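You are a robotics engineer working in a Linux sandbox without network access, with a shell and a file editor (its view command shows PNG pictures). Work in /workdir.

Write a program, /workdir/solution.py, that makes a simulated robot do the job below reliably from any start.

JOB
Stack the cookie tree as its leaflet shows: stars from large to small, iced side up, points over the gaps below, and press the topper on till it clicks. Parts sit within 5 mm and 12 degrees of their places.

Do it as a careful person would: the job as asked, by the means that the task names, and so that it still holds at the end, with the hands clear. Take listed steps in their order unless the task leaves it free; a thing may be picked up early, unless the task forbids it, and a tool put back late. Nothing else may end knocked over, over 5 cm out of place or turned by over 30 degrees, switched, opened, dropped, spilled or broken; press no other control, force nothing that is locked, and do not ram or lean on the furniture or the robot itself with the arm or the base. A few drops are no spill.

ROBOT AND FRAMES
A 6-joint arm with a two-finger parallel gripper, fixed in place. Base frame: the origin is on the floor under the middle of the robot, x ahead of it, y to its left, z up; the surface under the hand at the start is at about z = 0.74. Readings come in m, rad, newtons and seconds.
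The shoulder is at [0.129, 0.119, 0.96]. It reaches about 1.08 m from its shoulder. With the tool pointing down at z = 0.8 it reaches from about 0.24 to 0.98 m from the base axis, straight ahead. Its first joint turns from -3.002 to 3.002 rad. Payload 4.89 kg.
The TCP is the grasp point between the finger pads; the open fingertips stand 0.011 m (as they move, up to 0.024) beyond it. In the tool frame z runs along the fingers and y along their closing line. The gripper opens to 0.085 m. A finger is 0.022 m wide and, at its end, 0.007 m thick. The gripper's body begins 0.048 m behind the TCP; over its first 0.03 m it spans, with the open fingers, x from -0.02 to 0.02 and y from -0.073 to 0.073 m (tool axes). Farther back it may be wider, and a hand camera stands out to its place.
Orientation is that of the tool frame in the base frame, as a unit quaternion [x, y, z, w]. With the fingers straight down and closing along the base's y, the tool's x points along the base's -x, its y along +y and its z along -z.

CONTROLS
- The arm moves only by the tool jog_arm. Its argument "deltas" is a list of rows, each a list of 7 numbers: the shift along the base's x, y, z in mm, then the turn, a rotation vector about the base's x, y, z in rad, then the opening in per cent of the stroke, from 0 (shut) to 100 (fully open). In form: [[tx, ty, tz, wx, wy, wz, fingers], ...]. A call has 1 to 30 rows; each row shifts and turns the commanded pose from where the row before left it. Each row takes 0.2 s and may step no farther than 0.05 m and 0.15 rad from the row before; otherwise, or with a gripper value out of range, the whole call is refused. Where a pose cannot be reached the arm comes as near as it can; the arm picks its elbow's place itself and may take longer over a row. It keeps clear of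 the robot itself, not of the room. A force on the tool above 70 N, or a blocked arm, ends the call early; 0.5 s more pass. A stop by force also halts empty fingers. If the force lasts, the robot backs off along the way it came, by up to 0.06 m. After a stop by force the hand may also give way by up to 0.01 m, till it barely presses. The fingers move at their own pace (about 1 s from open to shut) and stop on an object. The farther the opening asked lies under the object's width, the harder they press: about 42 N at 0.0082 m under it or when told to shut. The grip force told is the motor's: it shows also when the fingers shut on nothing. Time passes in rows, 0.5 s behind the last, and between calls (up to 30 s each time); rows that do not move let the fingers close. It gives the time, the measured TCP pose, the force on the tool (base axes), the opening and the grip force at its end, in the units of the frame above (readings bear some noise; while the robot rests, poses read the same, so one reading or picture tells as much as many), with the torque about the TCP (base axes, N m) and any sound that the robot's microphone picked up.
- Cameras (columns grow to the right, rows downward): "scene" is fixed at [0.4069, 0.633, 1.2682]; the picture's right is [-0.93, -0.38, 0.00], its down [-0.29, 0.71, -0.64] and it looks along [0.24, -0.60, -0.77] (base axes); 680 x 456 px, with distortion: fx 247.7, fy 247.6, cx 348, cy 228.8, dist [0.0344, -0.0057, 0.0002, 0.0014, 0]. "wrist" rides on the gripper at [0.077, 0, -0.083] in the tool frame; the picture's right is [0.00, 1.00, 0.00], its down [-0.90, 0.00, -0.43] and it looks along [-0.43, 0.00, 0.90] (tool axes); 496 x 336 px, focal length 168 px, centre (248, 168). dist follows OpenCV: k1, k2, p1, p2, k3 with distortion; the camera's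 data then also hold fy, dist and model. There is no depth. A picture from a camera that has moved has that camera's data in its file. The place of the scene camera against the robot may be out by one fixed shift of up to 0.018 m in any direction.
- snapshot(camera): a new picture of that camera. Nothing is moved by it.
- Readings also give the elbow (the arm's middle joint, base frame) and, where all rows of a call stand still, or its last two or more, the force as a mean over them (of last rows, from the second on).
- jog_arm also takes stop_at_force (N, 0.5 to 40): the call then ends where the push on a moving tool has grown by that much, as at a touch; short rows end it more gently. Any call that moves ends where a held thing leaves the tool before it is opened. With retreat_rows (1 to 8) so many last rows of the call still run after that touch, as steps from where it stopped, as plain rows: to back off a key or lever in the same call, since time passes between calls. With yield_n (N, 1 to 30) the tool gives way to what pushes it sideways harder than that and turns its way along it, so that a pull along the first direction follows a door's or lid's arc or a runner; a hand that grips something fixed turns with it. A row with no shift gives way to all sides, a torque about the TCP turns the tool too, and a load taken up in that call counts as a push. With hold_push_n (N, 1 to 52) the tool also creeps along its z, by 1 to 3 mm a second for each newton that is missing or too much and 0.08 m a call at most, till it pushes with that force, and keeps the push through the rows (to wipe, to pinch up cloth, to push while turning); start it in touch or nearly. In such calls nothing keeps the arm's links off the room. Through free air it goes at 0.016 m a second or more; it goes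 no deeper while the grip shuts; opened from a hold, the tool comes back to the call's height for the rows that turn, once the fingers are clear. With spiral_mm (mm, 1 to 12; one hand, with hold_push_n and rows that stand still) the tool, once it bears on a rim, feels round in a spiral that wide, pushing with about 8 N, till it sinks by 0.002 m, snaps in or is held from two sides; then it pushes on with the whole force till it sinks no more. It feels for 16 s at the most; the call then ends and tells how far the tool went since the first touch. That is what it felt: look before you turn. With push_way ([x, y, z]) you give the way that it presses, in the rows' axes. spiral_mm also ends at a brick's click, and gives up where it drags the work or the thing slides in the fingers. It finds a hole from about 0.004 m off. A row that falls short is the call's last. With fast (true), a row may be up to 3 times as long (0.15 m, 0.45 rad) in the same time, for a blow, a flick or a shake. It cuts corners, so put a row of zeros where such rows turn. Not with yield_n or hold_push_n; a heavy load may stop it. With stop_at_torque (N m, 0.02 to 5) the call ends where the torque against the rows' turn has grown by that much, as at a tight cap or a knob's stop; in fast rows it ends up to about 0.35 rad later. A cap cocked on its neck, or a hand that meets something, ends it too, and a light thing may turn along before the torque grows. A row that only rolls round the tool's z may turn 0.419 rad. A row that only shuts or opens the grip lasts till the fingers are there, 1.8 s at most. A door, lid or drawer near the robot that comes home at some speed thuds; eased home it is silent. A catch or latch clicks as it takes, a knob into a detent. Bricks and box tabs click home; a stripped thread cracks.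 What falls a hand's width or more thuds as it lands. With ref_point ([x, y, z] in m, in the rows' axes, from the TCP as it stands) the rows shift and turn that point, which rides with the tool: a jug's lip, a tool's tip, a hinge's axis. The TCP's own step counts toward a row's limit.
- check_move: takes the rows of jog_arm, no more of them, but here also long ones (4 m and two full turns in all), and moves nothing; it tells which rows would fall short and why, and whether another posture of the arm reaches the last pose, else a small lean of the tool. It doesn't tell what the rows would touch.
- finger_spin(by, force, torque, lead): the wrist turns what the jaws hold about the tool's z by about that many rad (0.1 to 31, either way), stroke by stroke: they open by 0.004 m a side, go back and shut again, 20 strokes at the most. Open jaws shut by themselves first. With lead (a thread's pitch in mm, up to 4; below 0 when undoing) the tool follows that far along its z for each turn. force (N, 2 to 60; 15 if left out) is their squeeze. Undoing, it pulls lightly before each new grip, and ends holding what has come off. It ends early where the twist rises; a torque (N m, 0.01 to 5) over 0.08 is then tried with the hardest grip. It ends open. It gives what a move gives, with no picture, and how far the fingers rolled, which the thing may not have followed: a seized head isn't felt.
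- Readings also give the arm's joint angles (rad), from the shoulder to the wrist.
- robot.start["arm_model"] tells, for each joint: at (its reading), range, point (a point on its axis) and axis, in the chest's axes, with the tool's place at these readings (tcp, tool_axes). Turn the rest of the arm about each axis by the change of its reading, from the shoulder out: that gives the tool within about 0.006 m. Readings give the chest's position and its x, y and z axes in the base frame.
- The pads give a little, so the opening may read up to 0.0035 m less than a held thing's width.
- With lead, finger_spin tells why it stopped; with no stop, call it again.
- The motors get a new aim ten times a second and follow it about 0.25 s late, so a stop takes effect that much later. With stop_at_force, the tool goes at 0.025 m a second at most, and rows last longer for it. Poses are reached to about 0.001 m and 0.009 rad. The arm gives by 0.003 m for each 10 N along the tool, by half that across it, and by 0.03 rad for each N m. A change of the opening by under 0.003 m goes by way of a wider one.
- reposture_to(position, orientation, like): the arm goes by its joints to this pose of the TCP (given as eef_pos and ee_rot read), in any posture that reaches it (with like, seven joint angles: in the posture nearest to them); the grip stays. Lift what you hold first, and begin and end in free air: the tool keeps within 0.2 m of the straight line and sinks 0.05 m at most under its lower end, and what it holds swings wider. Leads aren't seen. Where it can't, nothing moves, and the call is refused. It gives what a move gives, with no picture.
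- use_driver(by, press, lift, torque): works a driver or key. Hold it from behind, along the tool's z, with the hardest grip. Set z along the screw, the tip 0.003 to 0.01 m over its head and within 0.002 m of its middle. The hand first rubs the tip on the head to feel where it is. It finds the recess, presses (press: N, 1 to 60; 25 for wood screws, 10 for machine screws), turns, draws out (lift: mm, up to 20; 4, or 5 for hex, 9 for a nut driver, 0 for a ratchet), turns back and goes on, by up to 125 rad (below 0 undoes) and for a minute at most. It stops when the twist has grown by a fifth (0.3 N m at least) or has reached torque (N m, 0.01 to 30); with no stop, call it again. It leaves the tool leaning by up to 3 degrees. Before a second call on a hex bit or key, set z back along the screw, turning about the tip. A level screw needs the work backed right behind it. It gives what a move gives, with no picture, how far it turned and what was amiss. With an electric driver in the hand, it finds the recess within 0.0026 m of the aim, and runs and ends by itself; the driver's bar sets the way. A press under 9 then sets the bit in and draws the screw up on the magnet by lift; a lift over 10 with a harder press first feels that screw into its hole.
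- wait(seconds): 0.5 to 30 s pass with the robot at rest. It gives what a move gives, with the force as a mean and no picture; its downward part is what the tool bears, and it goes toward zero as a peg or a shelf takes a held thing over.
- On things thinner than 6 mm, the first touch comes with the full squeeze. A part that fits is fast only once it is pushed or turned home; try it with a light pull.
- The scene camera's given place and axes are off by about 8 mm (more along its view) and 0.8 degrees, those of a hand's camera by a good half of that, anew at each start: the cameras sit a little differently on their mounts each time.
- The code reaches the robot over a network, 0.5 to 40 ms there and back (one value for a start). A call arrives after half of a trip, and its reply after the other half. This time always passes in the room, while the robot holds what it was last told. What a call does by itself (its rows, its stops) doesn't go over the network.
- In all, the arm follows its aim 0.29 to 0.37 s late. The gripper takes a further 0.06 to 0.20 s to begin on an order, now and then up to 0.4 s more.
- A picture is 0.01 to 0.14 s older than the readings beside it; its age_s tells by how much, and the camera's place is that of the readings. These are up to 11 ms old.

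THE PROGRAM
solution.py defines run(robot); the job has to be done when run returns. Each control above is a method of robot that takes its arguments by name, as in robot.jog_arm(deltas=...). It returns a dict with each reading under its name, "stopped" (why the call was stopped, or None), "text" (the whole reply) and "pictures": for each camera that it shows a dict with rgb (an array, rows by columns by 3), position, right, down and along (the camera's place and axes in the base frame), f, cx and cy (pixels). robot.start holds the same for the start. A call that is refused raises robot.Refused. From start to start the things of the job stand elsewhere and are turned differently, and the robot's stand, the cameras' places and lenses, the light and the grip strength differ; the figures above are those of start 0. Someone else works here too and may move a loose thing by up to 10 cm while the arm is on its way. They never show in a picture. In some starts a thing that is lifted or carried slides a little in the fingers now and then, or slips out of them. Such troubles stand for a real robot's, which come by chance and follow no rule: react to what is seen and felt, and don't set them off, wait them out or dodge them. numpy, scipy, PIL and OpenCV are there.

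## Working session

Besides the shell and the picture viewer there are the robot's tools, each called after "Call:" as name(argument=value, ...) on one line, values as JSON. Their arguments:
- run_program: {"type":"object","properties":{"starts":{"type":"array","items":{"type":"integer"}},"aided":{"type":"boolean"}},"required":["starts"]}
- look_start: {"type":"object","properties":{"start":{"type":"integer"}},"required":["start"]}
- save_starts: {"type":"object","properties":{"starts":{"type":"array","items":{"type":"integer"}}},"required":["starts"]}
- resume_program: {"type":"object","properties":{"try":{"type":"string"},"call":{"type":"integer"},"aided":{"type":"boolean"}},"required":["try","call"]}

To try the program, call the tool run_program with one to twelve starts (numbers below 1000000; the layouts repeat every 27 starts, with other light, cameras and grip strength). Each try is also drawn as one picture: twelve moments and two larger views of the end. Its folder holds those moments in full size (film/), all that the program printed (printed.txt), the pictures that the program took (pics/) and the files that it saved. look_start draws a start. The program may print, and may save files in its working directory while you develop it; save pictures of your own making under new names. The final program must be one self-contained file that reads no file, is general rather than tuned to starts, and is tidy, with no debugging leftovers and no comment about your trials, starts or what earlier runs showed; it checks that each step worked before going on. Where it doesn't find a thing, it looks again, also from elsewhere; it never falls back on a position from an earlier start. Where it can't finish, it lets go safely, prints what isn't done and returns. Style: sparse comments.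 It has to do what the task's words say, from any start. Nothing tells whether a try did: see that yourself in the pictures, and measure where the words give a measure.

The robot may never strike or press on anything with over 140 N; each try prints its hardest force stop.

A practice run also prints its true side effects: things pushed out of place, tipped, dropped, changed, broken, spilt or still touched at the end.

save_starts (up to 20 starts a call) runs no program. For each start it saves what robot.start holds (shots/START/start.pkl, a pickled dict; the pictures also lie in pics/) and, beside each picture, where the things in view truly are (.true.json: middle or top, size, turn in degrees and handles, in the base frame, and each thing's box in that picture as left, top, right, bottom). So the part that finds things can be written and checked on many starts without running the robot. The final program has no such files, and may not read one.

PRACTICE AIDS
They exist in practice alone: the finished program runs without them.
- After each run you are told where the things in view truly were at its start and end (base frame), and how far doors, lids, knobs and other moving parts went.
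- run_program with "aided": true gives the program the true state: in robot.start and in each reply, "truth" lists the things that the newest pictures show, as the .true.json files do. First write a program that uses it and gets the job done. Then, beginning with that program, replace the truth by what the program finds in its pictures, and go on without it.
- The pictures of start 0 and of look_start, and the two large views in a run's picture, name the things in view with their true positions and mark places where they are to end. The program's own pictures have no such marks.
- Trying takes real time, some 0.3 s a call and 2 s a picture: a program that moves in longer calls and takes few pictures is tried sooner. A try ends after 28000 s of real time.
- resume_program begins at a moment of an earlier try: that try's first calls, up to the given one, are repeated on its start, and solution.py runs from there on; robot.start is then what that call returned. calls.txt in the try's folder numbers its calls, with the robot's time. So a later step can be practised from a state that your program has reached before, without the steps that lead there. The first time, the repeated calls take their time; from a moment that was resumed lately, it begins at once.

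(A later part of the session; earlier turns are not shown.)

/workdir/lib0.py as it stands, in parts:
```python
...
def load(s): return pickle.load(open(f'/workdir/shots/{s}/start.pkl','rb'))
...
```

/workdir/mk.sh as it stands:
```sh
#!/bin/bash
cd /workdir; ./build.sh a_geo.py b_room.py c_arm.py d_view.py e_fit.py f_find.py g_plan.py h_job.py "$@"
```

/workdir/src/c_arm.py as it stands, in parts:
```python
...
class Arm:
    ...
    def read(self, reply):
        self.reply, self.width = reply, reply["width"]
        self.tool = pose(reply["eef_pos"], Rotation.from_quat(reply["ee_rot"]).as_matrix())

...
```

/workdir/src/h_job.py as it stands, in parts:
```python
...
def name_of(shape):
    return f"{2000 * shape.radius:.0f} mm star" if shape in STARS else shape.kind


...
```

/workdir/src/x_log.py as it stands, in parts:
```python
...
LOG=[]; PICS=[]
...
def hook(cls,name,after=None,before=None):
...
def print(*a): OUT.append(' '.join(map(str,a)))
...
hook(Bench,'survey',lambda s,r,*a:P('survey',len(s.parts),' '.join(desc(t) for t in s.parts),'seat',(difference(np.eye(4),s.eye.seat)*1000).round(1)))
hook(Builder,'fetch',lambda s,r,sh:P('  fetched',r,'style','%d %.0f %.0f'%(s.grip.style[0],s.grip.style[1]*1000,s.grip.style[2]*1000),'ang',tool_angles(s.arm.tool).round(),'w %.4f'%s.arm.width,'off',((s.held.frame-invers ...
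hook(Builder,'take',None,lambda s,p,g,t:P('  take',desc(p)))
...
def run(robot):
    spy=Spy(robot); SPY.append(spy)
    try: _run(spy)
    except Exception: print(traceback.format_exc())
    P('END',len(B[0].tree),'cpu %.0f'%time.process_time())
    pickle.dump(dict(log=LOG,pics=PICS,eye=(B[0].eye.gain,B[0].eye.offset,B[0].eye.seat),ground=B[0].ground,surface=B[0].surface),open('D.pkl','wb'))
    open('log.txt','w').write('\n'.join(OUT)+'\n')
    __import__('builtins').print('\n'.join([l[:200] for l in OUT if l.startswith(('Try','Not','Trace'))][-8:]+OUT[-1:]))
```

```bash
cd /workdir && for f in dev/t6.py dev/t7.py dev/t8.py dev/t9.py; do echo "== $f"; head -c 1800 $f; done; python3 - <<'E'
import json,glob
for s in (0,6):
    d=json.load(open(f'shots/{s}/pics/000_scene.true.json'))
    print([ (t['name'],t['centre'],t['size'],t['yaw'],t['tilt']) for t in d['things'] if t['name'] not in('fondant ring','star cookie')], len(d['things']))
E
```

```text
== dev/t6.py
from common import *
mods('a','b','d','e','f'); G=globals()
cal=pickle.load(open('dev/cal.pkl','rb'))
acc={}
g=np.stack(np.meshgrid(np.arange(-.04,.04,.0002),np.arange(-.04,.04,.0002),indexing='ij'),-1)
for s in (0,4,15,22):
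    L=pickle.load(open(f'/workdir/runs/008_start{s}/L.pkl','rb'))
    eye=Eye(L[0][2],toolof(G,L[0][1])); eye.seat=cal[s][0]
    V=[View(eye,l[2],.085) for l in L]
    T=[true_thing(G,t) for t in L[0][3] if .04<t['size'][0]<.08]
    if s==0: T.append(Thing(STARS[7],pose((.898,.217,.74),spin('z',-66))))
    if s==4: T.append(settle_on([Thing(STARS[7],pose((.695,-.277,.74),spin('z',y))) for y in range(0,60,10)],best_views(V,np.array([.695,-.277,.75]),3))[0])
    for th in T:
        vs=best_views(V,th.middle,4); th,q=settle_on([th],vs); print(s,th.shape.radius,'%.2f'%q,end='; ')
        if q<.45: continue
        for v in vs:
            for k in range(6):
                P=carry(th.frame@pose(rotation=spin('z',60*k)),np.dstack([g,np.full(g.shape[:2],.0122)]))
                acc.setdefault(th.shape.radius,[]).append(sample(v.rgb,v.project(P)))
ims=[]
for R in sorted(acc):
    im=u8(np.median(acc[R],0)*1.2).copy(); sh=[x for x in STARS if x.radius==R][0]
    for lp,c in ((sh.lines[0][0],(255,0,255)),(sh.lines[0][0]/.837,(0,255,0))):
        for p in lp: cv2.circle(im,(int(p[1]/.0002+200.5),int(p[0]/.0002+200.5)),2,c,-1)
    ims.append(im)
sheet(ims,4,'s6')
== dev/t7.py
from common import *
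mods('a','b','d','e','f'); G=globals()
cal=pickle.load(open('dev/cal.pkl','rb'))
D=[]
for s in (0,4,15,22):
    L=pickle.load(open(f'/workdir/runs/008_start{s}/L.pkl','rb'))
    eye=Eye(L[0][2],toolof(G,L[0][1])); eye.seat=cal[s][0]
    V=[View(eye,l[2],.085) for l in L]
    if s==4: V4=V
    for t in L[0][3]:
        vs=[v for v,l in zip(V,L) if l[0][0]=='part' and np.allclose(l[0][2],t['centre'])]
        if vs and t['tilt']==0:
            th,q=fit(true_thing(G,t),vs)
            if q>.55 and lean_of(th.frame)<4: D.append((t,th,vs[1:]))
def ev(name):
    R={}
    for t,th,vs in D:
        f,q=fit(th,vs); z=.748 if t['foot_top_z'][0]>.744 else .74
        R.setdefault((th.shape.kind,z),[]).append((q,(f.frame[2,3]-z)*1000,lean_of(f.frame)))
    print(name,' | '.join('%s %s q%.2f dz%.2f+-%.2f l%.1f'%(k[0],k[1],np.mean(v,0)[0],np.mean(v,0)[1],np.std(v,0)[1],np.mean(v,0)[2]) for k,v in sorted(R.items())))
for eps in (.1,.5,1.,2.):
    def warmth(rgb): return (rgb[...,0]-rgb[...,2])/(rgb.sum(-1)+eps)*(1+eps)/1.1
    ev(eps)
for r0,rz,hr,hz in ((.012,.011,.005,.0095),(.0116,.011,.005,.0095),(.0116,.0108,.0055,.011),(.0116,.0108,.005,.0102),(.0118,.0106,.005,.0100)):
    RING.lines=[(circle(r0,rz),'any'),(circle(hr,hz,16),'hole')]; D2=D; ev((r0,rz,hr,hz))
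eps=.5
ims=[]
for V in (V4[:14],V4[14:]):
    vs=[v for v in V if sample(v.clear,v.project(np.array([.56,-.03,.75])+circle(.03,0))).min()>.9]
    vs=best_views(vs,np.array([.56,-.03,.75]),4)
    th,q=settle_on(topper_guesses(np.array([.572,-.03,.74])),vs); print(q,th.middle,lean_of(th.frame))
    ims+=[overlay(G,th,v,*((40,7) if len(V)==14 else (140,2))) for v in vs]
sheet(ims,4,'s6')
== dev/t8.py
from common import *
from lib0 import truth
mods('a','b','d','e','f'); G=globals()
print({t['centre'][2] for s in range(30) for t in truth(s) if t['name']=='tree stand'})
cal=pickle.load(open('dev/cal.pkl','rb'))
L=pickle.load(open(f'/workdir/runs/007_start0/L.pkl','rb'))
L8=pickle.load(open(f'/workdir/runs/008_start0/L.pkl','rb'))
eye=Eye(L8[0][2],toolof(G,L8[0][1])); eye.seat=cal[0][0]
ims=[]
for i in (1,2,3,19,20,21,24,25):
    tag,r,p,T=L[i]; tool=toolof(G,r); v=View(eye,p,r['width'])
    t=min(T,key=lambda t:np.linalg.norm(t['centre']-tool[:3,3])); th=true_thing(G,t)
    f,q=fit(th,[v],np.array([.004,.001,.004,.02,.2,.03]),pivot=inverse(th.frame)@tool)
    print(i,tag,r['width'],'q%.2f'%q,((f.middle-th.middle)*1000).round(1),'lean %.1f'%lean_of(f.frame))
    v.rgb=v.rgb+(1-v.clear[...,None])*np.array([0,.15,0],np.float32)
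    ims.append(overlay(G,f,v,*((200,2) if i<10 else (66,6))))
sheet(ims,4,'s6')
== dev/t9.py
from common import *
mods('a'); G=globals()
D=pickle.load(open('runs/010_start0/D.pkl','rb'))
c=np.array([0.4479, -0.0695, 1.0244])
for n,k,o in D['log']:
    c=c+np.sum([r[:3] for r in k['deltas']],0)/1000
    if 28<n<104: print(n,len(k['deltas']),k.get('stop_at_force',''),((o['eef_pos']-c)*1000).round(1).tolist(),'Fz',o['contact_force'][2],end=' | ')
[('tree stand', [0.688, 0.242, 0.849], [0.15, 0.15, 0.219], 73.0, 0)] 16
[('tree stand', [0.622, 0.184, 0.849], [0.15, 0.15, 0.219], 88.0, 0)] 16
```

```bash
cd /workdir && python3 - <<'E'
s=open('src/x_log.py').read()
s=s.replace("hook(Builder,'fetch'","""FIRST={}
def keep(s,r,*a):
    if not FIRST: FIRST.update(parts=[(name_of(t.shape),t.frame.copy()) for t in s.parts],stand=s.stand.frame.copy(),ground=s.ground.copy(),surface=s.surface.copy(),area=s.area.copy(),leaflet=s.leaflet.copy(),tool=s.arm.tool.copy())
hook(Bench,'survey',keep)
hook(Builder,'fetch'""",1)
s=s.replace("dict(log=LOG,","dict(first=FIRST,log=LOG,")
open('src/x_log.py','w').write(s)
open('src/x_survey.py','w').write("\nORDER=[]\n")
E
./mk.sh x_log.py x_survey.py; df -h /workdir | tail -1; du -sh runs
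```

```text
/dev/vda        252G  1.8G   80G   3% /
345M	runs
```

Call:
run_program(starts=[0,1,2,3,4,5,6,7,8], aided=true)

```text
start 0: the program ran to its end; ended at 53 s after 25 calls; force stops 0; side effects: none; picture: runs/012_start0/film.png
truly, at the start (base frame, m): tree stand middle [0.688, 0.242, 0.849], turned 73.0 degrees; fondant ring middle [0.538, 0.403, 0.745], turned -68.0 degrees; star cookie middle [0.89, 0.529, 0.754], turned -176.0 degrees; fondant ring middle [0.82, 0.215, 0.745], turned -80.0 degrees; star cookie middle [0.915, -0.162, 0.754], turned -141.0 degrees; fondant ring middle [0.664, 0.678, 0.745], turned -15.0 degrees; star cookie middle [0.892, 0.108, 0.752], turned -18.0 degrees; fondant ring middle [0.664, 0.618, 0.753], turned 112.0 degrees; star cookie middle [0.884, 0.412, 0.754], turned -14.0 degrees; fondant ring middle [0.586, 0.44, 0.745], turned 71.0 degrees; star cookie middle [0.784, -0.124, 0.754], turned 8.0 degrees; fondant ring middle [0.767, -0.046, 0.753], turned 57.0 degrees; star cookie middle [0.563, 0.529, 0.746], turned 22.0 degrees; fondant ring middle [0.612, -0.05, 0.745], turned 66.0 degrees; star cookie middle [0.731, 0.685, 0.746], turned 17.0 degrees; fondant ring middle [0.587, -0.14, 0.745], turned 144.0 degrees
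truly, at the end (base frame, m): tree stand middle [0.688, 0.242, 0.849], turned 73.0 degrees; fondant ring middle [0.538, 0.403, 0.745], turned -68.0 degrees; star cookie middle [0.89, 0.529, 0.754], turned -176.0 degrees; fondant ring middle [0.82, 0.215, 0.745], turned -80.0 degrees; star cookie middle [0.915, -0.162, 0.754], turned -141.0 degrees; fondant ring middle [0.664, 0.678, 0.745], turned -15.0 degrees; star cookie middle [0.892, 0.108, 0.752], turned -18.0 degrees; fondant ring middle [0.664, 0.618, 0.753], turned 112.0 degrees; star cookie middle [0.884, 0.412, 0.754], turned -14.0 degrees; fondant ring middle [0.586, 0.44, 0.745], turned 71.0 degrees; star cookie middle [0.784, -0.124, 0.754], turned 8.0 degrees; fondant ring middle [0.767, -0.046, 0.753], turned 57.0 degrees; star cookie middle [0.563, 0.529, 0.746], turned 22.0 degrees; fondant ring middle [0.612, -0.05, 0.745], turned 66.0 degrees; star cookie middle [0.731, 0.685, 0.746], turned 17.0 degrees; fondant ring middle [0.587, -0.14, 0.745], turned 144.0 degrees
[25 53s] END 0 cpu 12

start 1: the program ran to its end; ended at 54 s after 25 calls; force stops 0; side effects: none; picture: runs/012_start1/film.png
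truly, at the start (base frame, m): tree stand middle [0.784, 0.033, 0.849], turned -87.0 degrees; fondant ring middle [0.723, 0.186, 0.753], turned 32.0 degrees; star cookie middle [0.782, 0.441, 0.753], turned -155.0 degrees; fondant ring middle [0.912, 0.308, 0.753], turned -141.0 degrees; star cookie middle [1.032, -0.283, 0.751], turned 108.0 degrees; fondant ring middle [0.888, 0.406, 0.753], turned 17.0 degrees; star cookie middle [0.948, -0.112, 0.754], turned 17.0 degrees; fondant ring middle [0.622, 0.287, 0.75], turned -21.0 degrees; star cookie middle [0.944, 0.068, 0.746], turned 127.0 degrees; fondant ring middle [0.56, -0.193, 0.745], turned 154.0 degrees; star cookie middle [0.844, -0.278, 0.754], turned 43.0 degrees; fondant ring middle [0.66, -0.067, 0.745], turned 10.0 degrees; star cookie middle [0.857, 0.193, 0.754], turned -48.0 degrees; fondant ring middle [0.701, -0.226, 0.752], turned -83.0 degrees; star cookie middle [0.74, 0.295, 0.754], turned 89.0 degrees; fondant ring middle [0.728, -0.377, 0.745], turned 115.0 degrees
truly, at the end (base frame, m): tree stand middle [0.784, 0.033, 0.849], turned -87.0 degrees; fondant ring middle [0.723, 0.186, 0.753], turned 32.0 degrees; star cookie middle [0.782, 0.441, 0.753], turned -155.0 degrees; fondant ring middle [0.912, 0.308, 0.753], turned -141.0 degrees; star cookie middle [1.032, -0.283, 0.751], turned 108.0 degrees; fondant ring middle [0.888, 0.406, 0.753], turned 17.0 degrees; star cookie middle [0.948, -0.112, 0.754], turned 17.0 degrees; fondant ring middle [0.622, 0.287, 0.75], turned -21.0 degrees; star cookie middle [0.944, 0.068, 0.746], turned 127.0 degrees; fondant ring middle [0.56, -0.193, 0.745], turned 154.0 degrees; star cookie middle [0.844, -0.278, 0.754], turned 43.0 degrees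; fondant ring middle [0.66, -0.067, 0.745], turned 10.0 degrees; star cookie middle [0.857, 0.193, 0.754], turned -48.0 degrees; fondant ring middle [0.701, -0.226, 0.752], turned -83.0 degrees; star cookie middle [0.74, 0.295, 0.754], turned 89.0 degrees; fondant ring middle [0.728, -0.377, 0.745], turned 115.0 degrees
[25 54s] END 0 cpu 13

start 2: the program ran to its end; ended at 53 s after 25 calls; force stops 0; side effects: none; picture: runs/012_start2/film.png
truly, at the start (base frame, m): tree stand middle [0.65, 0.19, 0.849], turned -90.0 degrees; fondant ring middle [0.47, 0.44, 0.745], turned 173.0 degrees; star cookie middle [0.76, 0.527, 0.754], turned -136.0 degrees; fondant ring middle [0.417, 0.32, 0.745], turned 160.0 degrees; star cookie middle [0.78, -0.188, 0.754], turned 93.0 degrees; fondant ring middle [0.516, 0.089, 0.745], turned 36.0 degrees; star cookie middle [0.815, -0.034, 0.754], turned -92.0 degrees; fondant ring middle [0.849, 0.14, 0.745], turned 106.0 degrees; star cookie middle [0.809, 0.262, 0.75], turned 34.0 degrees; fondant ring middle [0.519, -0.163, 0.745], turned 100.0 degrees; star cookie middle [0.678, -0.017, 0.754], turned -121.0 degrees; fondant ring middle [0.445, 0.253, 0.745], turned -90.0 degrees; star cookie middle [0.611, 0.41, 0.754], turned -17.0 degrees; fondant ring middle [0.695, -0.248, 0.745], turned -98.0 degrees; star cookie middle [0.498, 0.592, 0.746], turned 20.0 degrees; fondant ring middle [0.667, -0.1, 0.753], turned 79.0 degrees
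truly, at the end (base frame, m): tree stand middle [0.65, 0.19, 0.849], turned -90.0 degrees; fondant ring middle [0.47, 0.44, 0.745], turned 173.0 degrees; star cookie middle [0.76, 0.527, 0.754], turned -136.0 degrees; fondant ring middle [0.417, 0.32, 0.745], turned 160.0 degrees; star cookie middle [0.78, -0.188, 0.754], turned 93.0 degrees; fondant ring middle [0.516, 0.089, 0.745], turned 36.0 degrees; star cookie middle [0.815, -0.034, 0.754], turned -92.0 degrees; fondant ring middle [0.849, 0.14, 0.745], turned 106.0 degrees; star cookie middle [0.809, 0.262, 0.75], turned 34.0 degrees; fondant ring middle [0.519, -0.163, 0.745], turned 100.0 degrees; star cookie middle [0.678, -0.017, 0.754], turned -121.0 degrees; fondant ring middle [0.445, 0.253, 0.745], turned -90.0 degrees; star cookie middle [0.611, 0.41, 0.754], turned -17.0 degrees; fondant ring middle [0.695, -0.248, 0.745], turned -98.0 degrees; star cookie middle [0.498, 0.592, 0.746], turned 20.0 degrees; fondant ring middle [0.667, -0.1, 0.753], turned 79.0 degrees
[25 52s] END 0 cpu 12

start 3: the program ran to its end; ended at 58 s after 25 calls; force stops 0; side effects: none; picture: runs/012_start3/film.png
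truly, at the start (base frame, m): tree stand middle [0.668, 0.244, 0.849], turned -82.0 degrees; fondant ring middle [0.7, 0.519, 0.753], turned 147.0 degrees; star cookie middle [0.729, 0.653, 0.751], turned -151.0 degrees; fondant ring middle [0.473, 0.377, 0.745], turned -136.0 degrees; star cookie middle [0.758, -0.177, 0.754], turned -105.0 degrees; fondant ring middle [0.559, 0.495, 0.753], turned -64.0 degrees; star cookie middle [0.813, 0.071, 0.754], turned 89.0 degrees; fondant ring middle [0.528, 0.431, 0.745], turned 77.0 degrees; star cookie middle [0.799, 0.435, 0.754], turned 14.0 degrees; fondant ring middle [0.824, 0.302, 0.745], turned 38.0 degrees; star cookie middle [0.589, -0.178, 0.751], turned -94.0 degrees; fondant ring middle [0.641, -0.094, 0.753], turned -21.0 degrees; star cookie middle [0.479, 0.26, 0.746], turned -55.0 degrees; fondant ring middle [0.465, 0.041, 0.745], turned 82.0 degrees; star cookie middle [0.439, 0.587, 0.746], turned 94.0 degrees; fondant ring middle [0.836, -0.073, 0.751], turned -78.0 degrees
truly, at the end (base frame, m): tree stand middle [0.668, 0.244, 0.849], turned -82.0 degrees; fondant ring middle [0.7, 0.519, 0.753], turned 147.0 degrees; star cookie middle [0.729, 0.653, 0.751], turned -151.0 degrees; fondant ring middle [0.473, 0.377, 0.745], turned -136.0 degrees; star cookie middle [0.758, -0.177, 0.754], turned -105.0 degrees; fondant ring middle [0.559, 0.495, 0.753], turned -64.0 degrees; star cookie middle [0.813, 0.071, 0.754], turned 89.0 degrees; fondant ring middle [0.528, 0.431, 0.745], turned 77.0 degrees; star cookie middle [0.799, 0.435, 0.754], turned 14.0 degrees; fondant ring middle [0.824, 0.302, 0.745], turned 38.0 degrees; star cookie middle [0.589, -0.178, 0.751], turned -94.0 degrees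; fondant ring middle [0.641, -0.094, 0.753], turned -21.0 degrees; star cookie middle [0.479, 0.26, 0.746], turned -55.0 degrees; fondant ring middle [0.465, 0.041, 0.745], turned 82.0 degrees; star cookie middle [0.439, 0.587, 0.746], turned 94.0 degrees; fondant ring middle [0.836, -0.073, 0.751], turned -78.0 degrees
[25 58s] END 0 cpu 17

start 4: the program ran to its end; ended at 51 s after 25 calls; force stops 0; side effects: none; picture: runs/012_start4/film.png
truly, at the start (base frame, m): tree stand middle [0.7, 0.19, 0.849], turned -90.0 degrees; fondant ring middle [0.629, 0.569, 0.753], turned -37.0 degrees; star cookie middle [0.884, 0.566, 0.754], turned 101.0 degrees; fondant ring middle [0.491, 0.318, 0.745], turned 77.0 degrees; star cookie middle [0.886, -0.157, 0.754], turned -134.0 degrees; fondant ring middle [0.537, 0.263, 0.745], turned -169.0 degrees; star cookie middle [0.858, 0.066, 0.754], turned 8.0 degrees; fondant ring middle [0.59, 0.239, 0.745], turned -41.0 degrees; star cookie middle [0.737, 0.399, 0.754], turned -50.0 degrees; fondant ring middle [0.554, -0.159, 0.745], turned 122.0 degrees; star cookie middle [0.725, -0.14, 0.754], turned 9.0 degrees; fondant ring middle [0.485, -0.151, 0.745], turned -31.0 degrees; star cookie middle [0.566, 0.147, 0.746], turned 76.0 degrees; fondant ring middle [0.854, 0.216, 0.745], turned -118.0 degrees; star cookie middle [0.873, 0.366, 0.754], turned 16.0 degrees; fondant ring middle [0.632, -0.197, 0.75], turned -170.0 degrees
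truly, at the end (base frame, m): tree stand middle [0.7, 0.19, 0.849], turned -90.0 degrees; fondant ring middle [0.629, 0.569, 0.753], turned -37.0 degrees; star cookie middle [0.884, 0.566, 0.754], turned 101.0 degrees; fondant ring middle [0.491, 0.318, 0.745], turned 77.0 degrees; star cookie middle [0.886, -0.157, 0.754], turned -134.0 degrees; fondant ring middle [0.537, 0.263, 0.745], turned -169.0 degrees; star cookie middle [0.858, 0.066, 0.754], turned 8.0 degrees; fondant ring middle [0.59, 0.239, 0.745], turned -41.0 degrees; star cookie middle [0.737, 0.399, 0.754], turned -50.0 degrees; fondant ring middle [0.554, -0.159, 0.745], turned 122.0 degrees; star cookie middle [0.725, -0.14, 0.754], turned 9.0 degrees; fondant ring middle [0.485, -0.151, 0.745], turned -31.0 degrees; star cookie middle [0.566, 0.147, 0.746], turned 76.0 degrees; fondant ring middle [0.854, 0.216, 0.745], turned -118.0 degrees; star cookie middle [0.873, 0.366, 0.754], turned 16.0 degrees; fondant ring middle [0.632, -0.197, 0.75], turned -170.0 degrees
[25 51s] END 0 cpu 10

start 5: the program ran to its end; ended at 56 s after 25 calls; force stops 0; side effects: none; picture: runs/012_start5/film.png
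truly, at the start (base frame, m): tree stand middle [0.641, 0.181, 0.849], turned -94.0 degrees; fondant ring middle [0.516, 0.483, 0.745], turned -49.0 degrees; star cookie middle [0.788, 0.584, 0.752], turned 7.0 degrees; fondant ring middle [0.812, 0.457, 0.753], turned -180.0 degrees; star cookie middle [0.85, -0.189, 0.754], turned 60.0 degrees; fondant ring middle [0.756, 0.256, 0.745], turned 100.0 degrees; star cookie middle [0.683, -0.209, 0.752], turned 99.0 degrees; fondant ring middle [0.406, 0.274, 0.745], turned -149.0 degrees; star cookie middle [0.831, 0.356, 0.754], turned 91.0 degrees; fondant ring middle [0.475, 0.307, 0.745], turned -94.0 degrees; star cookie middle [0.381, -0.045, 0.746], turned 57.0 degrees; fondant ring middle [0.416, 0.032, 0.745], turned -2.0 degrees; star cookie middle [0.675, 0.35, 0.754], turned 32.0 degrees; fondant ring middle [0.666, 0.069, 0.753], turned 140.0 degrees; star cookie middle [0.424, 0.456, 0.746], turned -177.0 degrees; fondant ring middle [0.651, -0.035, 0.753], turned 107.0 degrees
truly, at the end (base frame, m): tree stand middle [0.602, 0.212, 0.849], turned -94.0 degrees; fondant ring middle [0.516, 0.483, 0.745], turned -49.0 degrees; star cookie middle [0.788, 0.584, 0.752], turned 7.0 degrees; fondant ring middle [0.812, 0.457, 0.753], turned -180.0 degrees; star cookie middle [0.85, -0.189, 0.754], turned 60.0 degrees; fondant ring middle [0.756, 0.256, 0.745], turned 100.0 degrees; star cookie middle [0.683, -0.209, 0.752], turned 99.0 degrees; fondant ring middle [0.406, 0.274, 0.745], turned -149.0 degrees; star cookie middle [0.831, 0.356, 0.754], turned 91.0 degrees; fondant ring middle [0.475, 0.307, 0.745], turned -94.0 degrees; star cookie middle [0.381, -0.045, 0.746], turned 57.0 degrees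; fondant ring middle [0.416, 0.032, 0.745], turned -2.0 degrees; star cookie middle [0.675, 0.35, 0.754], turned 32.0 degrees; fondant ring middle [0.666, 0.069, 0.753], turned 140.0 degrees; star cookie middle [0.424, 0.456, 0.746], turned -177.0 degrees; fondant ring middle [0.651, -0.035, 0.753], turned 107.0 degrees
[25 56s] END 0 cpu 16

start 6: the program ran to its end; ended at 57 s after 25 calls; force stops 0; side effects: none; picture: runs/012_start6/film.png
truly, at the start (base frame, m): tree stand middle [0.622, 0.184, 0.849], turned 88.0 degrees; fondant ring middle [0.752, 0.524, 0.753], turned 82.0 degrees; star cookie middle [0.594, 0.431, 0.753], turned 164.0 degrees; fondant ring middle [0.901, 0.63, 0.745], turned -49.0 degrees; star cookie middle [0.605, -0.202, 0.746], turned 128.0 degrees; fondant ring middle [0.606, 0.325, 0.753], turned 84.0 degrees; star cookie middle [0.794, 0.019, 0.754], turned -92.0 degrees; fondant ring middle [0.8, 0.633, 0.745], turned 128.0 degrees; star cookie middle [0.867, 0.178, 0.746], turned 13.0 degrees; fondant ring middle [0.916, -0.163, 0.753], turned -38.0 degrees; star cookie middle [0.783, -0.209, 0.751], turned 20.0 degrees; fondant ring middle [0.832, -0.082, 0.753], turned 45.0 degrees; star cookie middle [0.9, 0.278, 0.751], turned 178.0 degrees; fondant ring middle [0.885, 0.027, 0.753], turned 160.0 degrees; star cookie middle [0.718, 0.444, 0.754], turned 84.0 degrees; fondant ring middle [0.596, 0.069, 0.745], turned 104.0 degrees
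truly, at the end (base frame, m): tree stand middle [0.622, 0.184, 0.849], turned 88.0 degrees; fondant ring middle [0.752, 0.524, 0.753], turned 82.0 degrees; star cookie middle [0.594, 0.431, 0.753], turned 164.0 degrees; fondant ring middle [0.901, 0.63, 0.745], turned -49.0 degrees; star cookie middle [0.605, -0.202, 0.746], turned 128.0 degrees; fondant ring middle [0.606, 0.325, 0.753], turned 84.0 degrees; star cookie middle [0.794, 0.019, 0.754], turned -92.0 degrees; fondant ring middle [0.8, 0.633, 0.745], turned 128.0 degrees; star cookie middle [0.867, 0.178, 0.746], turned 13.0 degrees; star cookie middle [0.783, -0.209, 0.751], turned 20.0 degrees; fondant ring middle [0.832, -0.082, 0.753], turned 45.0 degrees; star cookie middle [0.9, 0.278, 0.751], turned 178.0 degrees; fondant ring middle [0.885, 0.027, 0.753], turned 160.0 degrees; star cookie middle [0.718, 0.444, 0.754], turned 84.0 degrees; fondant ring middle [0.596, 0.069, 0.745], turned 104.0 degrees; star cookie middle [0.952, -0.1, 0.754], turned 148.0 degrees
[25 57s] END 0 cpu 17

start 7: the program ran to its end; ended at 52 s after 25 calls; force stops 0; side effects: none; picture: runs/012_start7/film.png
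truly, at the start (base frame, m): tree stand middle [0.525, 0.245, 0.849], turned 174.0 degrees; fondant ring middle [0.688, 0.272, 0.745], turned -134.0 degrees; star cookie middle [0.769, 0.56, 0.754], turned -134.0 degrees; fondant ring middle [0.533, 0.422, 0.753], turned -93.0 degrees; star cookie middle [0.791, -0.117, 0.754], turned 81.0 degrees; fondant ring middle [0.6, 0.376, 0.753], turned 27.0 degrees; star cookie middle [0.77, 0.123, 0.754], turned -78.0 degrees; fondant ring middle [0.773, 0.313, 0.745], turned 95.0 degrees; star cookie middle [0.765, 0.414, 0.754], turned -148.0 degrees; fondant ring middle [0.654, 0.204, 0.745], turned -39.0 degrees; star cookie middle [0.364, 0.032, 0.746], turned 29.0 degrees; fondant ring middle [0.455, 0.062, 0.745], turned -90.0 degrees; star cookie middle [0.427, 0.586, 0.746], turned -106.0 degrees; fondant ring middle [0.631, -0.025, 0.753], turned -8.0 degrees; star cookie middle [0.596, 0.625, 0.753], turned 93.0 degrees; fondant ring middle [0.615, 0.063, 0.753], turned 10.0 degrees
truly, at the end (base frame, m): tree stand middle [0.525, 0.245, 0.849], turned 174.0 degrees; fondant ring middle [0.688, 0.272, 0.745], turned -134.0 degrees; star cookie middle [0.769, 0.56, 0.754], turned -134.0 degrees; fondant ring middle [0.533, 0.422, 0.753], turned -93.0 degrees; star cookie middle [0.791, -0.117, 0.754], turned 81.0 degrees; fondant ring middle [0.6, 0.376, 0.753], turned 27.0 degrees; star cookie middle [0.77, 0.123, 0.754], turned -78.0 degrees; fondant ring middle [0.773, 0.313, 0.745], turned 95.0 degrees; star cookie middle [0.765, 0.414, 0.754], turned -148.0 degrees; fondant ring middle [0.654, 0.204, 0.745], turned -39.0 degrees; star cookie middle [0.364, 0.032, 0.746], turned 29.0 degrees;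 fondant ring middle [0.455, 0.062, 0.745], turned -90.0 degrees; star cookie middle [0.427, 0.586, 0.746], turned -106.0 degrees; fondant ring middle [0.631, -0.025, 0.753], turned -8.0 degrees; star cookie middle [0.596, 0.625, 0.753], turned 93.0 degrees; fondant ring middle [0.615, 0.063, 0.753], turned 10.0 degrees
[25 52s] END 0 cpu 13

start 8: the program ran to its end; ended at 51 s after 25 calls; force stops 0; side effects: none; picture: runs/012_start8/film.png
truly, at the start (base frame, m): tree stand middle [0.633, 0.045, 0.849], turned -92.0 degrees; fondant ring middle [0.553, 0.173, 0.753], turned 121.0 degrees; star cookie middle [0.858, 0.438, 0.746], turned -65.0 degrees; fondant ring middle [0.359, 0.139, 0.745], turned 136.0 degrees; star cookie middle [0.749, -0.287, 0.754], turned -160.0 degrees; fondant ring middle [0.751, 0.103, 0.745], turned 77.0 degrees; star cookie middle [0.706, -0.152, 0.754], turned 84.0 degrees; fondant ring middle [0.426, 0.173, 0.745], turned -91.0 degrees; star cookie middle [0.7, 0.227, 0.754], turned 2.0 degrees; fondant ring middle [0.456, -0.011, 0.745], turned -44.0 degrees; star cookie middle [0.41, -0.326, 0.746], turned -105.0 degrees; fondant ring middle [0.63, -0.33, 0.753], turned -112.0 degrees; star cookie middle [0.595, 0.328, 0.754], turned -98.0 degrees; fondant ring middle [0.614, -0.282, 0.753], turned -83.0 degrees; star cookie middle [0.411, 0.382, 0.746], turned 88.0 degrees; fondant ring middle [0.466, -0.208, 0.745], turned -76.0 degrees
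truly, at the end (base frame, m): tree stand middle [0.633, 0.045, 0.849], turned -92.0 degrees; fondant ring middle [0.553, 0.173, 0.753], turned 121.0 degrees; star cookie middle [0.858, 0.438, 0.746], turned -65.0 degrees; fondant ring middle [0.359, 0.139, 0.745], turned 136.0 degrees; star cookie middle [0.749, -0.287, 0.754], turned -160.0 degrees; fondant ring middle [0.751, 0.103, 0.745], turned 77.0 degrees; star cookie middle [0.706, -0.152, 0.754], turned 84.0 degrees; fondant ring middle [0.426, 0.173, 0.745], turned -91.0 degrees; star cookie middle [0.7, 0.227, 0.754], turned 2.0 degrees; fondant ring middle [0.456, -0.011, 0.745], turned -44.0 degrees; star cookie middle [0.41, -0.326, 0.746], turned -105.0 degrees; fondant ring middle [0.63, -0.33, 0.753], turned -112.0 degrees; star cookie middle [0.595, 0.328, 0.754], turned -98.0 degrees; fondant ring middle [0.614, -0.282, 0.753], turned -83.0 degrees; star cookie middle [0.411, 0.382, 0.746], turned 88.0 degrees; fondant ring middle [0.466, -0.208, 0.745], turned -76.0 degrees
[25 51s] END 0 cpu 12
```

Call:
run_program(starts=[9,10,11,12,13,14,15,16,17], aided=true)

```text
start 9: the program ran to its end; ended at 50 s after 25 calls; force stops 0; side effects: none; picture: runs/013_start9/film.png
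truly, at the start (base frame, m): tree stand middle [0.65, 0.09, 0.849], turned -90.0 degrees; fondant ring middle [0.597, 0.308, 0.753], turned -29.0 degrees; star cookie middle [0.815, 0.416, 0.754], turned 141.0 degrees; fondant ring middle [0.405, 0.23, 0.745], turned 140.0 degrees; star cookie middle [0.489, -0.157, 0.746], turned 124.0 degrees; fondant ring middle [0.654, 0.318, 0.753], turned 36.0 degrees; star cookie middle [0.793, -0.001, 0.754], turned 172.0 degrees; fondant ring middle [0.503, 0.068, 0.745], turned 3.0 degrees; star cookie middle [0.8, 0.2, 0.754], turned 132.0 degrees; fondant ring middle [0.543, 0.156, 0.745], turned 158.0 degrees; star cookie middle [0.421, 0.087, 0.746], turned 119.0 degrees; fondant ring middle [0.687, -0.064, 0.753], turned -99.0 degrees; star cookie middle [0.533, 0.265, 0.751], turned 89.0 degrees; fondant ring middle [0.778, -0.281, 0.751], turned -137.0 degrees; star cookie middle [0.686, 0.461, 0.753], turned 49.0 degrees; fondant ring middle [0.715, -0.282, 0.751], turned -71.0 degrees
truly, at the end (base frame, m): tree stand middle [0.65, 0.09, 0.849], turned -90.0 degrees; fondant ring middle [0.597, 0.308, 0.753], turned -29.0 degrees; star cookie middle [0.815, 0.416, 0.754], turned 141.0 degrees; fondant ring middle [0.405, 0.23, 0.745], turned 140.0 degrees; star cookie middle [0.489, -0.157, 0.746], turned 124.0 degrees; fondant ring middle [0.654, 0.318, 0.753], turned 36.0 degrees; star cookie middle [0.793, -0.001, 0.754], turned 172.0 degrees; fondant ring middle [0.503, 0.068, 0.745], turned 3.0 degrees; star cookie middle [0.8, 0.2, 0.754], turned 132.0 degrees; fondant ring middle [0.543, 0.156, 0.745], turned 158.0 degrees; star cookie middle [0.421, 0.087, 0.746], turned 119.0 degrees; fondant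 ring middle [0.687, -0.064, 0.753], turned -99.0 degrees; star cookie middle [0.533, 0.265, 0.751], turned 89.0 degrees; fondant ring middle [0.778, -0.281, 0.751], turned -137.0 degrees; star cookie middle [0.686, 0.461, 0.753], turned 49.0 degrees; fondant ring middle [0.715, -0.282, 0.751], turned -71.0 degrees
[25 50s] END 0 cpu 11

start 10: the program ran to its end; ended at 50 s after 25 calls; force stops 0; side effects: none; picture: runs/013_start10/film.png
truly, at the start (base frame, m): tree stand middle [0.591, 0.176, 0.849], turned -90.0 degrees; fondant ring middle [0.403, 0.475, 0.745], turned 78.0 degrees; star cookie middle [0.803, 0.517, 0.754], turned 157.0 degrees; fondant ring middle [0.599, 0.63, 0.745], turned -91.0 degrees; star cookie middle [0.69, -0.229, 0.754], turned -140.0 degrees; fondant ring middle [0.46, 0.376, 0.745], turned -42.0 degrees; star cookie middle [0.748, 0.136, 0.746], turned -86.0 degrees; fondant ring middle [0.407, 0.113, 0.745], turned 75.0 degrees; star cookie middle [0.721, 0.369, 0.754], turned -1.0 degrees; fondant ring middle [0.439, 0.305, 0.745], turned -110.0 degrees; star cookie middle [0.387, -0.107, 0.746], turned 80.0 degrees; fondant ring middle [0.66, 0.009, 0.753], turned 90.0 degrees; star cookie middle [0.609, 0.324, 0.754], turned 32.0 degrees; fondant ring middle [0.652, -0.054, 0.753], turned 145.0 degrees; star cookie middle [0.655, 0.51, 0.754], turned 33.0 degrees; fondant ring middle [0.509, -0.039, 0.751], turned -85.0 degrees
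truly, at the end (base frame, m): tree stand middle [0.591, 0.176, 0.849], turned -90.0 degrees; fondant ring middle [0.403, 0.475, 0.745], turned 78.0 degrees; star cookie middle [0.803, 0.517, 0.754], turned 157.0 degrees; fondant ring middle [0.599, 0.63, 0.745], turned -91.0 degrees; star cookie middle [0.69, -0.229, 0.754], turned -140.0 degrees; fondant ring middle [0.46, 0.376, 0.745], turned -42.0 degrees; star cookie middle [0.748, 0.136, 0.746], turned -86.0 degrees; fondant ring middle [0.407, 0.113, 0.745], turned 75.0 degrees; star cookie middle [0.721, 0.369, 0.754], turned -1.0 degrees; fondant ring middle [0.439, 0.305, 0.745], turned -110.0 degrees; star cookie middle [0.387, -0.107, 0.746], turned 80.0 degrees; fondant ring middle [0.66, 0.009, 0.753], turned 90.0 degrees; star cookie middle [0.609, 0.324, 0.754], turned 32.0 degrees; fondant ring middle [0.652, -0.054, 0.753], turned 145.0 degrees; star cookie middle [0.655, 0.51, 0.754], turned 33.0 degrees; fondant ring middle [0.509, -0.039, 0.751], turned -85.0 degrees
[25 50s] END 0 cpu 9

start 11: the program ran to its end; ended at 50 s after 25 calls; force stops 0; side effects: none; picture: runs/013_start11/film.png
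truly, at the start (base frame, m): tree stand middle [0.65, 0.09, 0.849], turned -90.0 degrees; fondant ring middle [0.662, 0.334, 0.753], turned 156.0 degrees; star cookie middle [0.817, 0.482, 0.754], turned 75.0 degrees; fondant ring middle [0.679, 0.263, 0.753], turned -74.0 degrees; star cookie middle [0.853, -0.247, 0.754], turned 18.0 degrees; fondant ring middle [0.655, 0.528, 0.745], turned -110.0 degrees; star cookie middle [0.78, -0.085, 0.754], turned -37.0 degrees; fondant ring middle [0.545, 0.132, 0.745], turned 83.0 degrees; star cookie middle [0.79, 0.289, 0.754], turned 10.0 degrees; fondant ring middle [0.637, -0.047, 0.753], turned 164.0 degrees; star cookie middle [0.474, -0.289, 0.746], turned 91.0 degrees; fondant ring middle [0.511, 0.026, 0.745], turned 160.0 degrees; star cookie middle [0.429, 0.083, 0.746], turned 39.0 degrees; fondant ring middle [0.595, -0.225, 0.753], turned 57.0 degrees; star cookie middle [0.433, 0.42, 0.746], turned 146.0 degrees; fondant ring middle [0.696, -0.367, 0.745], turned -150.0 degrees
truly, at the end (base frame, m): tree stand middle [0.65, 0.09, 0.849], turned -90.0 degrees; fondant ring middle [0.662, 0.334, 0.753], turned 156.0 degrees; star cookie middle [0.817, 0.482, 0.754], turned 75.0 degrees; fondant ring middle [0.679, 0.263, 0.753], turned -74.0 degrees; star cookie middle [0.853, -0.247, 0.754], turned 18.0 degrees; fondant ring middle [0.655, 0.528, 0.745], turned -110.0 degrees; star cookie middle [0.78, -0.085, 0.754], turned -37.0 degrees; fondant ring middle [0.545, 0.132, 0.745], turned 83.0 degrees; star cookie middle [0.79, 0.289, 0.754], turned 10.0 degrees; fondant ring middle [0.637, -0.047, 0.753], turned 164.0 degrees; star cookie middle [0.474, -0.289, 0.746], turned 91.0 degrees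; fondant ring middle [0.511, 0.026, 0.745], turned 160.0 degrees; star cookie middle [0.429, 0.083, 0.746], turned 39.0 degrees; fondant ring middle [0.595, -0.225, 0.753], turned 57.0 degrees; star cookie middle [0.433, 0.42, 0.746], turned 146.0 degrees; fondant ring middle [0.696, -0.367, 0.745], turned -150.0 degrees
[25 50s] END 0 cpu 10

start 12: the program ran to its end; ended at 53 s after 25 calls; force stops 0; side effects: none; picture: runs/013_start12/film.png
truly, at the start (base frame, m): tree stand middle [0.743, 0.151, 0.849], turned -93.0 degrees; fondant ring middle [0.563, 0.32, 0.745], turned -123.0 degrees; star cookie middle [0.97, 0.449, 0.752], turned 46.0 degrees; fondant ring middle [0.715, 0.493, 0.753], turned -88.0 degrees; star cookie middle [0.801, -0.283, 0.75], turned -175.0 degrees; fondant ring middle [0.872, 0.168, 0.745], turned 157.0 degrees; star cookie middle [0.884, 0.015, 0.754], turned -180.0 degrees; fondant ring middle [0.674, 0.353, 0.753], turned -35.0 degrees; star cookie middle [0.55, 0.413, 0.746], turned 116.0 degrees; fondant ring middle [0.684, -0.249, 0.75], turned 151.0 degrees; star cookie middle [0.551, -0.006, 0.746], turned -162.0 degrees; fondant ring middle [0.916, -0.059, 0.753], turned -17.0 degrees; star cookie middle [0.771, 0.332, 0.754], turned -54.0 degrees; fondant ring middle [0.649, -0.147, 0.751], turned 84.0 degrees; star cookie middle [0.829, 0.51, 0.754], turned 62.0 degrees; fondant ring middle [0.71, -0.31, 0.745], turned -25.0 degrees
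truly, at the end (base frame, m): tree stand middle [0.743, 0.151, 0.849], turned -93.0 degrees; fondant ring middle [0.563, 0.32, 0.745], turned -123.0 degrees; star cookie middle [0.97, 0.449, 0.752], turned 46.0 degrees; fondant ring middle [0.715, 0.493, 0.753], turned -88.0 degrees; star cookie middle [0.801, -0.283, 0.75], turned -175.0 degrees; fondant ring middle [0.872, 0.168, 0.745], turned 157.0 degrees; star cookie middle [0.884, 0.015, 0.754], turned -180.0 degrees; fondant ring middle [0.674, 0.353, 0.753], turned -35.0 degrees; star cookie middle [0.55, 0.413, 0.746], turned 116.0 degrees; fondant ring middle [0.684, -0.249, 0.75], turned 151.0 degrees; star cookie middle [0.551, -0.006, 0.746], turned -162.0 degrees; fondant ring middle [0.916, -0.059, 0.753], turned -17.0 degrees; star cookie middle [0.771, 0.332, 0.754], turned -54.0 degrees; fondant ring middle [0.649, -0.147, 0.751], turned 84.0 degrees; star cookie middle [0.829, 0.51, 0.754], turned 62.0 degrees; fondant ring middle [0.71, -0.31, 0.745], turned -25.0 degrees
[25 53s] END 0 cpu 14

start 13: the program ran to its end; ended at 54 s after 25 calls; force stops 0; side effects: none; picture: runs/013_start13/film.png
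truly, at the start (base frame, m): tree stand middle [0.635, 0.044, 0.849], turned -95.0 degrees; fondant ring middle [0.516, 0.362, 0.75], turned 121.0 degrees; star cookie middle [0.81, 0.477, 0.753], turned 125.0 degrees; fondant ring middle [0.654, 0.359, 0.753], turned 20.0 degrees; star cookie middle [0.88, -0.286, 0.751], turned -168.0 degrees; fondant ring middle [0.575, 0.211, 0.753], turned 24.0 degrees; star cookie middle [0.759, -0.128, 0.754], turned -64.0 degrees; fondant ring middle [0.933, 0.311, 0.745], turned 10.0 degrees; star cookie middle [0.598, 0.46, 0.752], turned 180.0 degrees; fondant ring middle [0.466, -0.269, 0.745], turned -148.0 degrees; star cookie middle [0.593, -0.184, 0.754], turned -19.0 degrees; fondant ring middle [0.513, 0.08, 0.745], turned 11.0 degrees; star cookie middle [0.791, 0.065, 0.746], turned 180.0 degrees; fondant ring middle [0.488, 0.012, 0.745], turned 118.0 degrees; star cookie middle [0.487, 0.171, 0.746], turned -11.0 degrees; fondant ring middle [0.749, -0.244, 0.753], turned -133.0 degrees
truly, at the end (base frame, m): tree stand middle [0.634, 0.092, 0.849], turned -94.0 degrees; fondant ring middle [0.516, 0.362, 0.75], turned 121.0 degrees; star cookie middle [0.81, 0.477, 0.753], turned 125.0 degrees; fondant ring middle [0.654, 0.359, 0.753], turned 20.0 degrees; star cookie middle [0.88, -0.286, 0.751], turned -168.0 degrees; fondant ring middle [0.575, 0.211, 0.753], turned 24.0 degrees; star cookie middle [0.759, -0.128, 0.754], turned -64.0 degrees; fondant ring middle [0.933, 0.311, 0.745], turned 10.0 degrees; star cookie middle [0.598, 0.46, 0.752], turned 180.0 degrees; fondant ring middle [0.466, -0.269, 0.745], turned -148.0 degrees; star cookie middle [0.593, -0.184, 0.754], turned -19.0 degrees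; fondant ring middle [0.513, 0.08, 0.745], turned 11.0 degrees; star cookie middle [0.791, 0.065, 0.746], turned 180.0 degrees; fondant ring middle [0.488, 0.012, 0.745], turned 118.0 degrees; star cookie middle [0.487, 0.171, 0.746], turned -11.0 degrees; fondant ring middle [0.749, -0.244, 0.753], turned -133.0 degrees
[25 54s] END 0 cpu 14

start 14: the program ran to its end; ended at 56 s after 25 calls; force stops 0; side effects: none; picture: runs/013_start14/film.png
truly, at the start (base frame, m): tree stand middle [0.682, 0.143, 0.849], turned -176.0 degrees; fondant ring middle [0.579, 0.577, 0.745], turned 160.0 degrees; star cookie middle [0.882, 0.498, 0.754], turned 72.0 degrees; fondant ring middle [0.765, 0.327, 0.753], turned -98.0 degrees; star cookie middle [0.851, -0.162, 0.754], turned 118.0 degrees; fondant ring middle [0.462, 0.212, 0.745], turned 135.0 degrees; star cookie middle [0.844, 0.029, 0.754], turned -154.0 degrees; fondant ring middle [0.628, 0.02, 0.753], turned -36.0 degrees; star cookie middle [0.725, 0.41, 0.754], turned 50.0 degrees; fondant ring middle [0.559, 0.088, 0.745], turned -6.0 degrees; star cookie middle [0.724, -0.293, 0.746], turned -107.0 degrees; fondant ring middle [0.871, -0.28, 0.745], turned 170.0 degrees; star cookie middle [0.826, 0.154, 0.746], turned 27.0 degrees; fondant ring middle [0.731, -0.06, 0.753], turned -103.0 degrees; star cookie middle [0.461, 0.415, 0.746], turned 129.0 degrees; fondant ring middle [0.536, -0.058, 0.745], turned -128.0 degrees
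truly, at the end (base frame, m): tree stand middle [0.653, 0.139, 0.849], turned -176.0 degrees; fondant ring middle [0.579, 0.577, 0.745], turned 160.0 degrees; star cookie middle [0.882, 0.498, 0.754], turned 72.0 degrees; fondant ring middle [0.765, 0.327, 0.753], turned -98.0 degrees; star cookie middle [0.851, -0.162, 0.754], turned 118.0 degrees; fondant ring middle [0.462, 0.212, 0.745], turned 135.0 degrees; star cookie middle [0.844, 0.029, 0.754], turned -154.0 degrees; fondant ring middle [0.628, 0.02, 0.753], turned -36.0 degrees; star cookie middle [0.725, 0.41, 0.754], turned 50.0 degrees; fondant ring middle [0.559, 0.088, 0.745], turned -6.0 degrees; star cookie middle [0.724, -0.293, 0.746], turned -107.0 degrees; fondant ring middle [0.871, -0.28, 0.745], turned 170.0 degrees; star cookie middle [0.826, 0.154, 0.746], turned 27.0 degrees; fondant ring middle [0.731, -0.06, 0.753], turned -103.0 degrees; star cookie middle [0.461, 0.415, 0.746], turned 129.0 degrees; fondant ring middle [0.536, -0.058, 0.745], turned -128.0 degrees
[25 56s] END 0 cpu 16

start 15: the program ran to its end; ended at 53 s after 25 calls; force stops 0; side effects: none; picture: runs/013_start15/film.png
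truly, at the start (base frame, m): tree stand middle [0.584, 0.134, 0.849], turned 0.0 degrees; fondant ring middle [0.73, 0.461, 0.753], turned -49.0 degrees; star cookie middle [0.731, 0.549, 0.751], turned -176.0 degrees; fondant ring middle [0.511, 0.526, 0.751], turned 160.0 degrees; star cookie middle [0.42, -0.056, 0.746], turned -44.0 degrees; fondant ring middle [0.641, 0.509, 0.753], turned 172.0 degrees; star cookie middle [0.725, -0.089, 0.754], turned -49.0 degrees; fondant ring middle [0.42, 0.212, 0.745], turned -149.0 degrees; star cookie middle [0.728, 0.318, 0.754], turned 3.0 degrees; fondant ring middle [0.469, 0.171, 0.745], turned 29.0 degrees; star cookie middle [0.632, -0.292, 0.752], turned 169.0 degrees; fondant ring middle [0.623, -0.098, 0.753], turned -71.0 degrees; star cookie middle [0.412, 0.463, 0.746], turned -34.0 degrees; fondant ring middle [0.61, -0.178, 0.753], turned -14.0 degrees; star cookie middle [0.628, 0.331, 0.754], turned -37.0 degrees; fondant ring middle [0.625, -0.017, 0.753], turned 147.0 degrees
truly, at the end (base frame, m): tree stand middle [0.584, 0.134, 0.849], turned 0.0 degrees; fondant ring middle [0.73, 0.461, 0.753], turned -49.0 degrees; star cookie middle [0.731, 0.549, 0.751], turned -176.0 degrees; fondant ring middle [0.511, 0.526, 0.751], turned 160.0 degrees; star cookie middle [0.42, -0.056, 0.746], turned -44.0 degrees; fondant ring middle [0.641, 0.509, 0.753], turned 172.0 degrees; star cookie middle [0.725, -0.089, 0.754], turned -49.0 degrees; fondant ring middle [0.42, 0.212, 0.745], turned -149.0 degrees; star cookie middle [0.728, 0.318, 0.754], turned 3.0 degrees; fondant ring middle [0.469, 0.171, 0.745], turned 29.0 degrees; star cookie middle [0.632, -0.292, 0.752], turned 169.0 degrees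; fondant ring middle [0.623, -0.098, 0.753], turned -71.0 degrees; star cookie middle [0.412, 0.463, 0.746], turned -34.0 degrees; fondant ring middle [0.61, -0.178, 0.753], turned -14.0 degrees; star cookie middle [0.628, 0.331, 0.754], turned -37.0 degrees; fondant ring middle [0.625, -0.017, 0.753], turned 147.0 degrees
[25 53s] END 0 cpu 13

start 16: the program ran to its end; ended at 53 s after 25 calls; force stops 0; side effects: none; picture: runs/013_start16/film.png
truly, at the start (base frame, m): tree stand middle [0.557, 0.082, 0.849], turned -88.0 degrees; fondant ring middle [0.623, 0.394, 0.753], turned 95.0 degrees; star cookie middle [0.783, 0.458, 0.754], turned 85.0 degrees; fondant ring middle [0.673, 0.296, 0.753], turned 20.0 degrees; star cookie middle [0.767, -0.281, 0.754], turned 156.0 degrees; fondant ring middle [0.688, 0.11, 0.745], turned -91.0 degrees; star cookie middle [0.73, -0.085, 0.754], turned -37.0 degrees; fondant ring middle [0.513, 0.268, 0.753], turned -178.0 degrees; star cookie middle [0.757, 0.283, 0.754], turned -79.0 degrees; fondant ring middle [0.516, 0.193, 0.75], turned 160.0 degrees; star cookie middle [0.402, -0.086, 0.746], turned -156.0 degrees; fondant ring middle [0.603, -0.177, 0.753], turned 55.0 degrees; star cookie middle [0.409, 0.35, 0.746], turned -66.0 degrees; fondant ring middle [0.568, -0.343, 0.745], turned -164.0 degrees; star cookie middle [0.674, 0.521, 0.746], turned 92.0 degrees; fondant ring middle [0.396, 0.073, 0.745], turned 96.0 degrees
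truly, at the end (base frame, m): tree stand middle [0.557, 0.082, 0.849], turned -88.0 degrees; fondant ring middle [0.623, 0.394, 0.753], turned 95.0 degrees; star cookie middle [0.783, 0.458, 0.754], turned 85.0 degrees; fondant ring middle [0.673, 0.296, 0.753], turned 20.0 degrees; star cookie middle [0.767, -0.281, 0.754], turned 156.0 degrees; fondant ring middle [0.688, 0.11, 0.745], turned -91.0 degrees; star cookie middle [0.73, -0.085, 0.754], turned -37.0 degrees; fondant ring middle [0.513, 0.268, 0.753], turned -178.0 degrees; star cookie middle [0.757, 0.283, 0.754], turned -79.0 degrees; fondant ring middle [0.516, 0.193, 0.75], turned 160.0 degrees; star cookie middle [0.402, -0.086, 0.746], turned -156.0 degrees; fondant ring middle [0.603, -0.177, 0.753], turned 55.0 degrees; star cookie middle [0.409, 0.35, 0.746], turned -66.0 degrees; fondant ring middle [0.568, -0.343, 0.745], turned -164.0 degrees; star cookie middle [0.674, 0.521, 0.746], turned 92.0 degrees; fondant ring middle [0.396, 0.073, 0.745], turned 96.0 degrees
[25 53s] END 0 cpu 13

start 17: the program ran to its end; ended at 57 s after 25 calls; force stops 0; side effects: none; picture: runs/013_start17/film.png
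truly, at the start (base frame, m): tree stand middle [0.7, 0.24, 0.849], turned -90.0 degrees; fondant ring middle [0.615, 0.547, 0.753], turned 35.0 degrees; star cookie middle [0.74, 0.55, 0.754], turned -177.0 degrees; fondant ring middle [0.543, 0.239, 0.745], turned -3.0 degrees; star cookie middle [0.863, -0.074, 0.754], turned 42.0 degrees; fondant ring middle [0.678, 0.712, 0.745], turned -48.0 degrees; star cookie middle [0.857, 0.252, 0.746], turned -4.0 degrees; fondant ring middle [0.592, 0.188, 0.745], turned -178.0 degrees; star cookie middle [0.854, 0.371, 0.754], turned 178.0 degrees; fondant ring middle [0.839, 0.169, 0.745], turned 149.0 degrees; star cookie middle [0.691, -0.031, 0.754], turned 8.0 degrees; fondant ring middle [0.503, 0.179, 0.745], turned 104.0 degrees; star cookie middle [0.618, 0.415, 0.754], turned 106.0 degrees; fondant ring middle [0.826, 0.088, 0.753], turned -166.0 degrees; star cookie middle [0.715, 0.433, 0.754], turned -90.0 degrees; fondant ring middle [0.681, -0.124, 0.753], turned 27.0 degrees
truly, at the end (base frame, m): tree stand middle [0.7, 0.24, 0.849], turned -90.0 degrees; fondant ring middle [0.615, 0.547, 0.753], turned 35.0 degrees; star cookie middle [0.74, 0.55, 0.754], turned -177.0 degrees; fondant ring middle [0.543, 0.239, 0.745], turned -3.0 degrees; star cookie middle [0.863, -0.074, 0.754], turned 42.0 degrees; fondant ring middle [0.678, 0.712, 0.745], turned -48.0 degrees; star cookie middle [0.857, 0.252, 0.746], turned -4.0 degrees; fondant ring middle [0.592, 0.188, 0.745], turned -178.0 degrees; star cookie middle [0.854, 0.371, 0.754], turned 178.0 degrees; fondant ring middle [0.839, 0.169, 0.745], turned 149.0 degrees; star cookie middle [0.691, -0.031, 0.754], turned 8.0 degrees; fondant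 ring middle [0.503, 0.179, 0.745], turned 104.0 degrees; star cookie middle [0.618, 0.415, 0.754], turned 106.0 degrees; fondant ring middle [0.826, 0.088, 0.753], turned -166.0 degrees; star cookie middle [0.715, 0.433, 0.754], turned -90.0 degrees; fondant ring middle [0.681, -0.124, 0.753], turned 27.0 degrees
[25 57s] END 0 cpu 16
```

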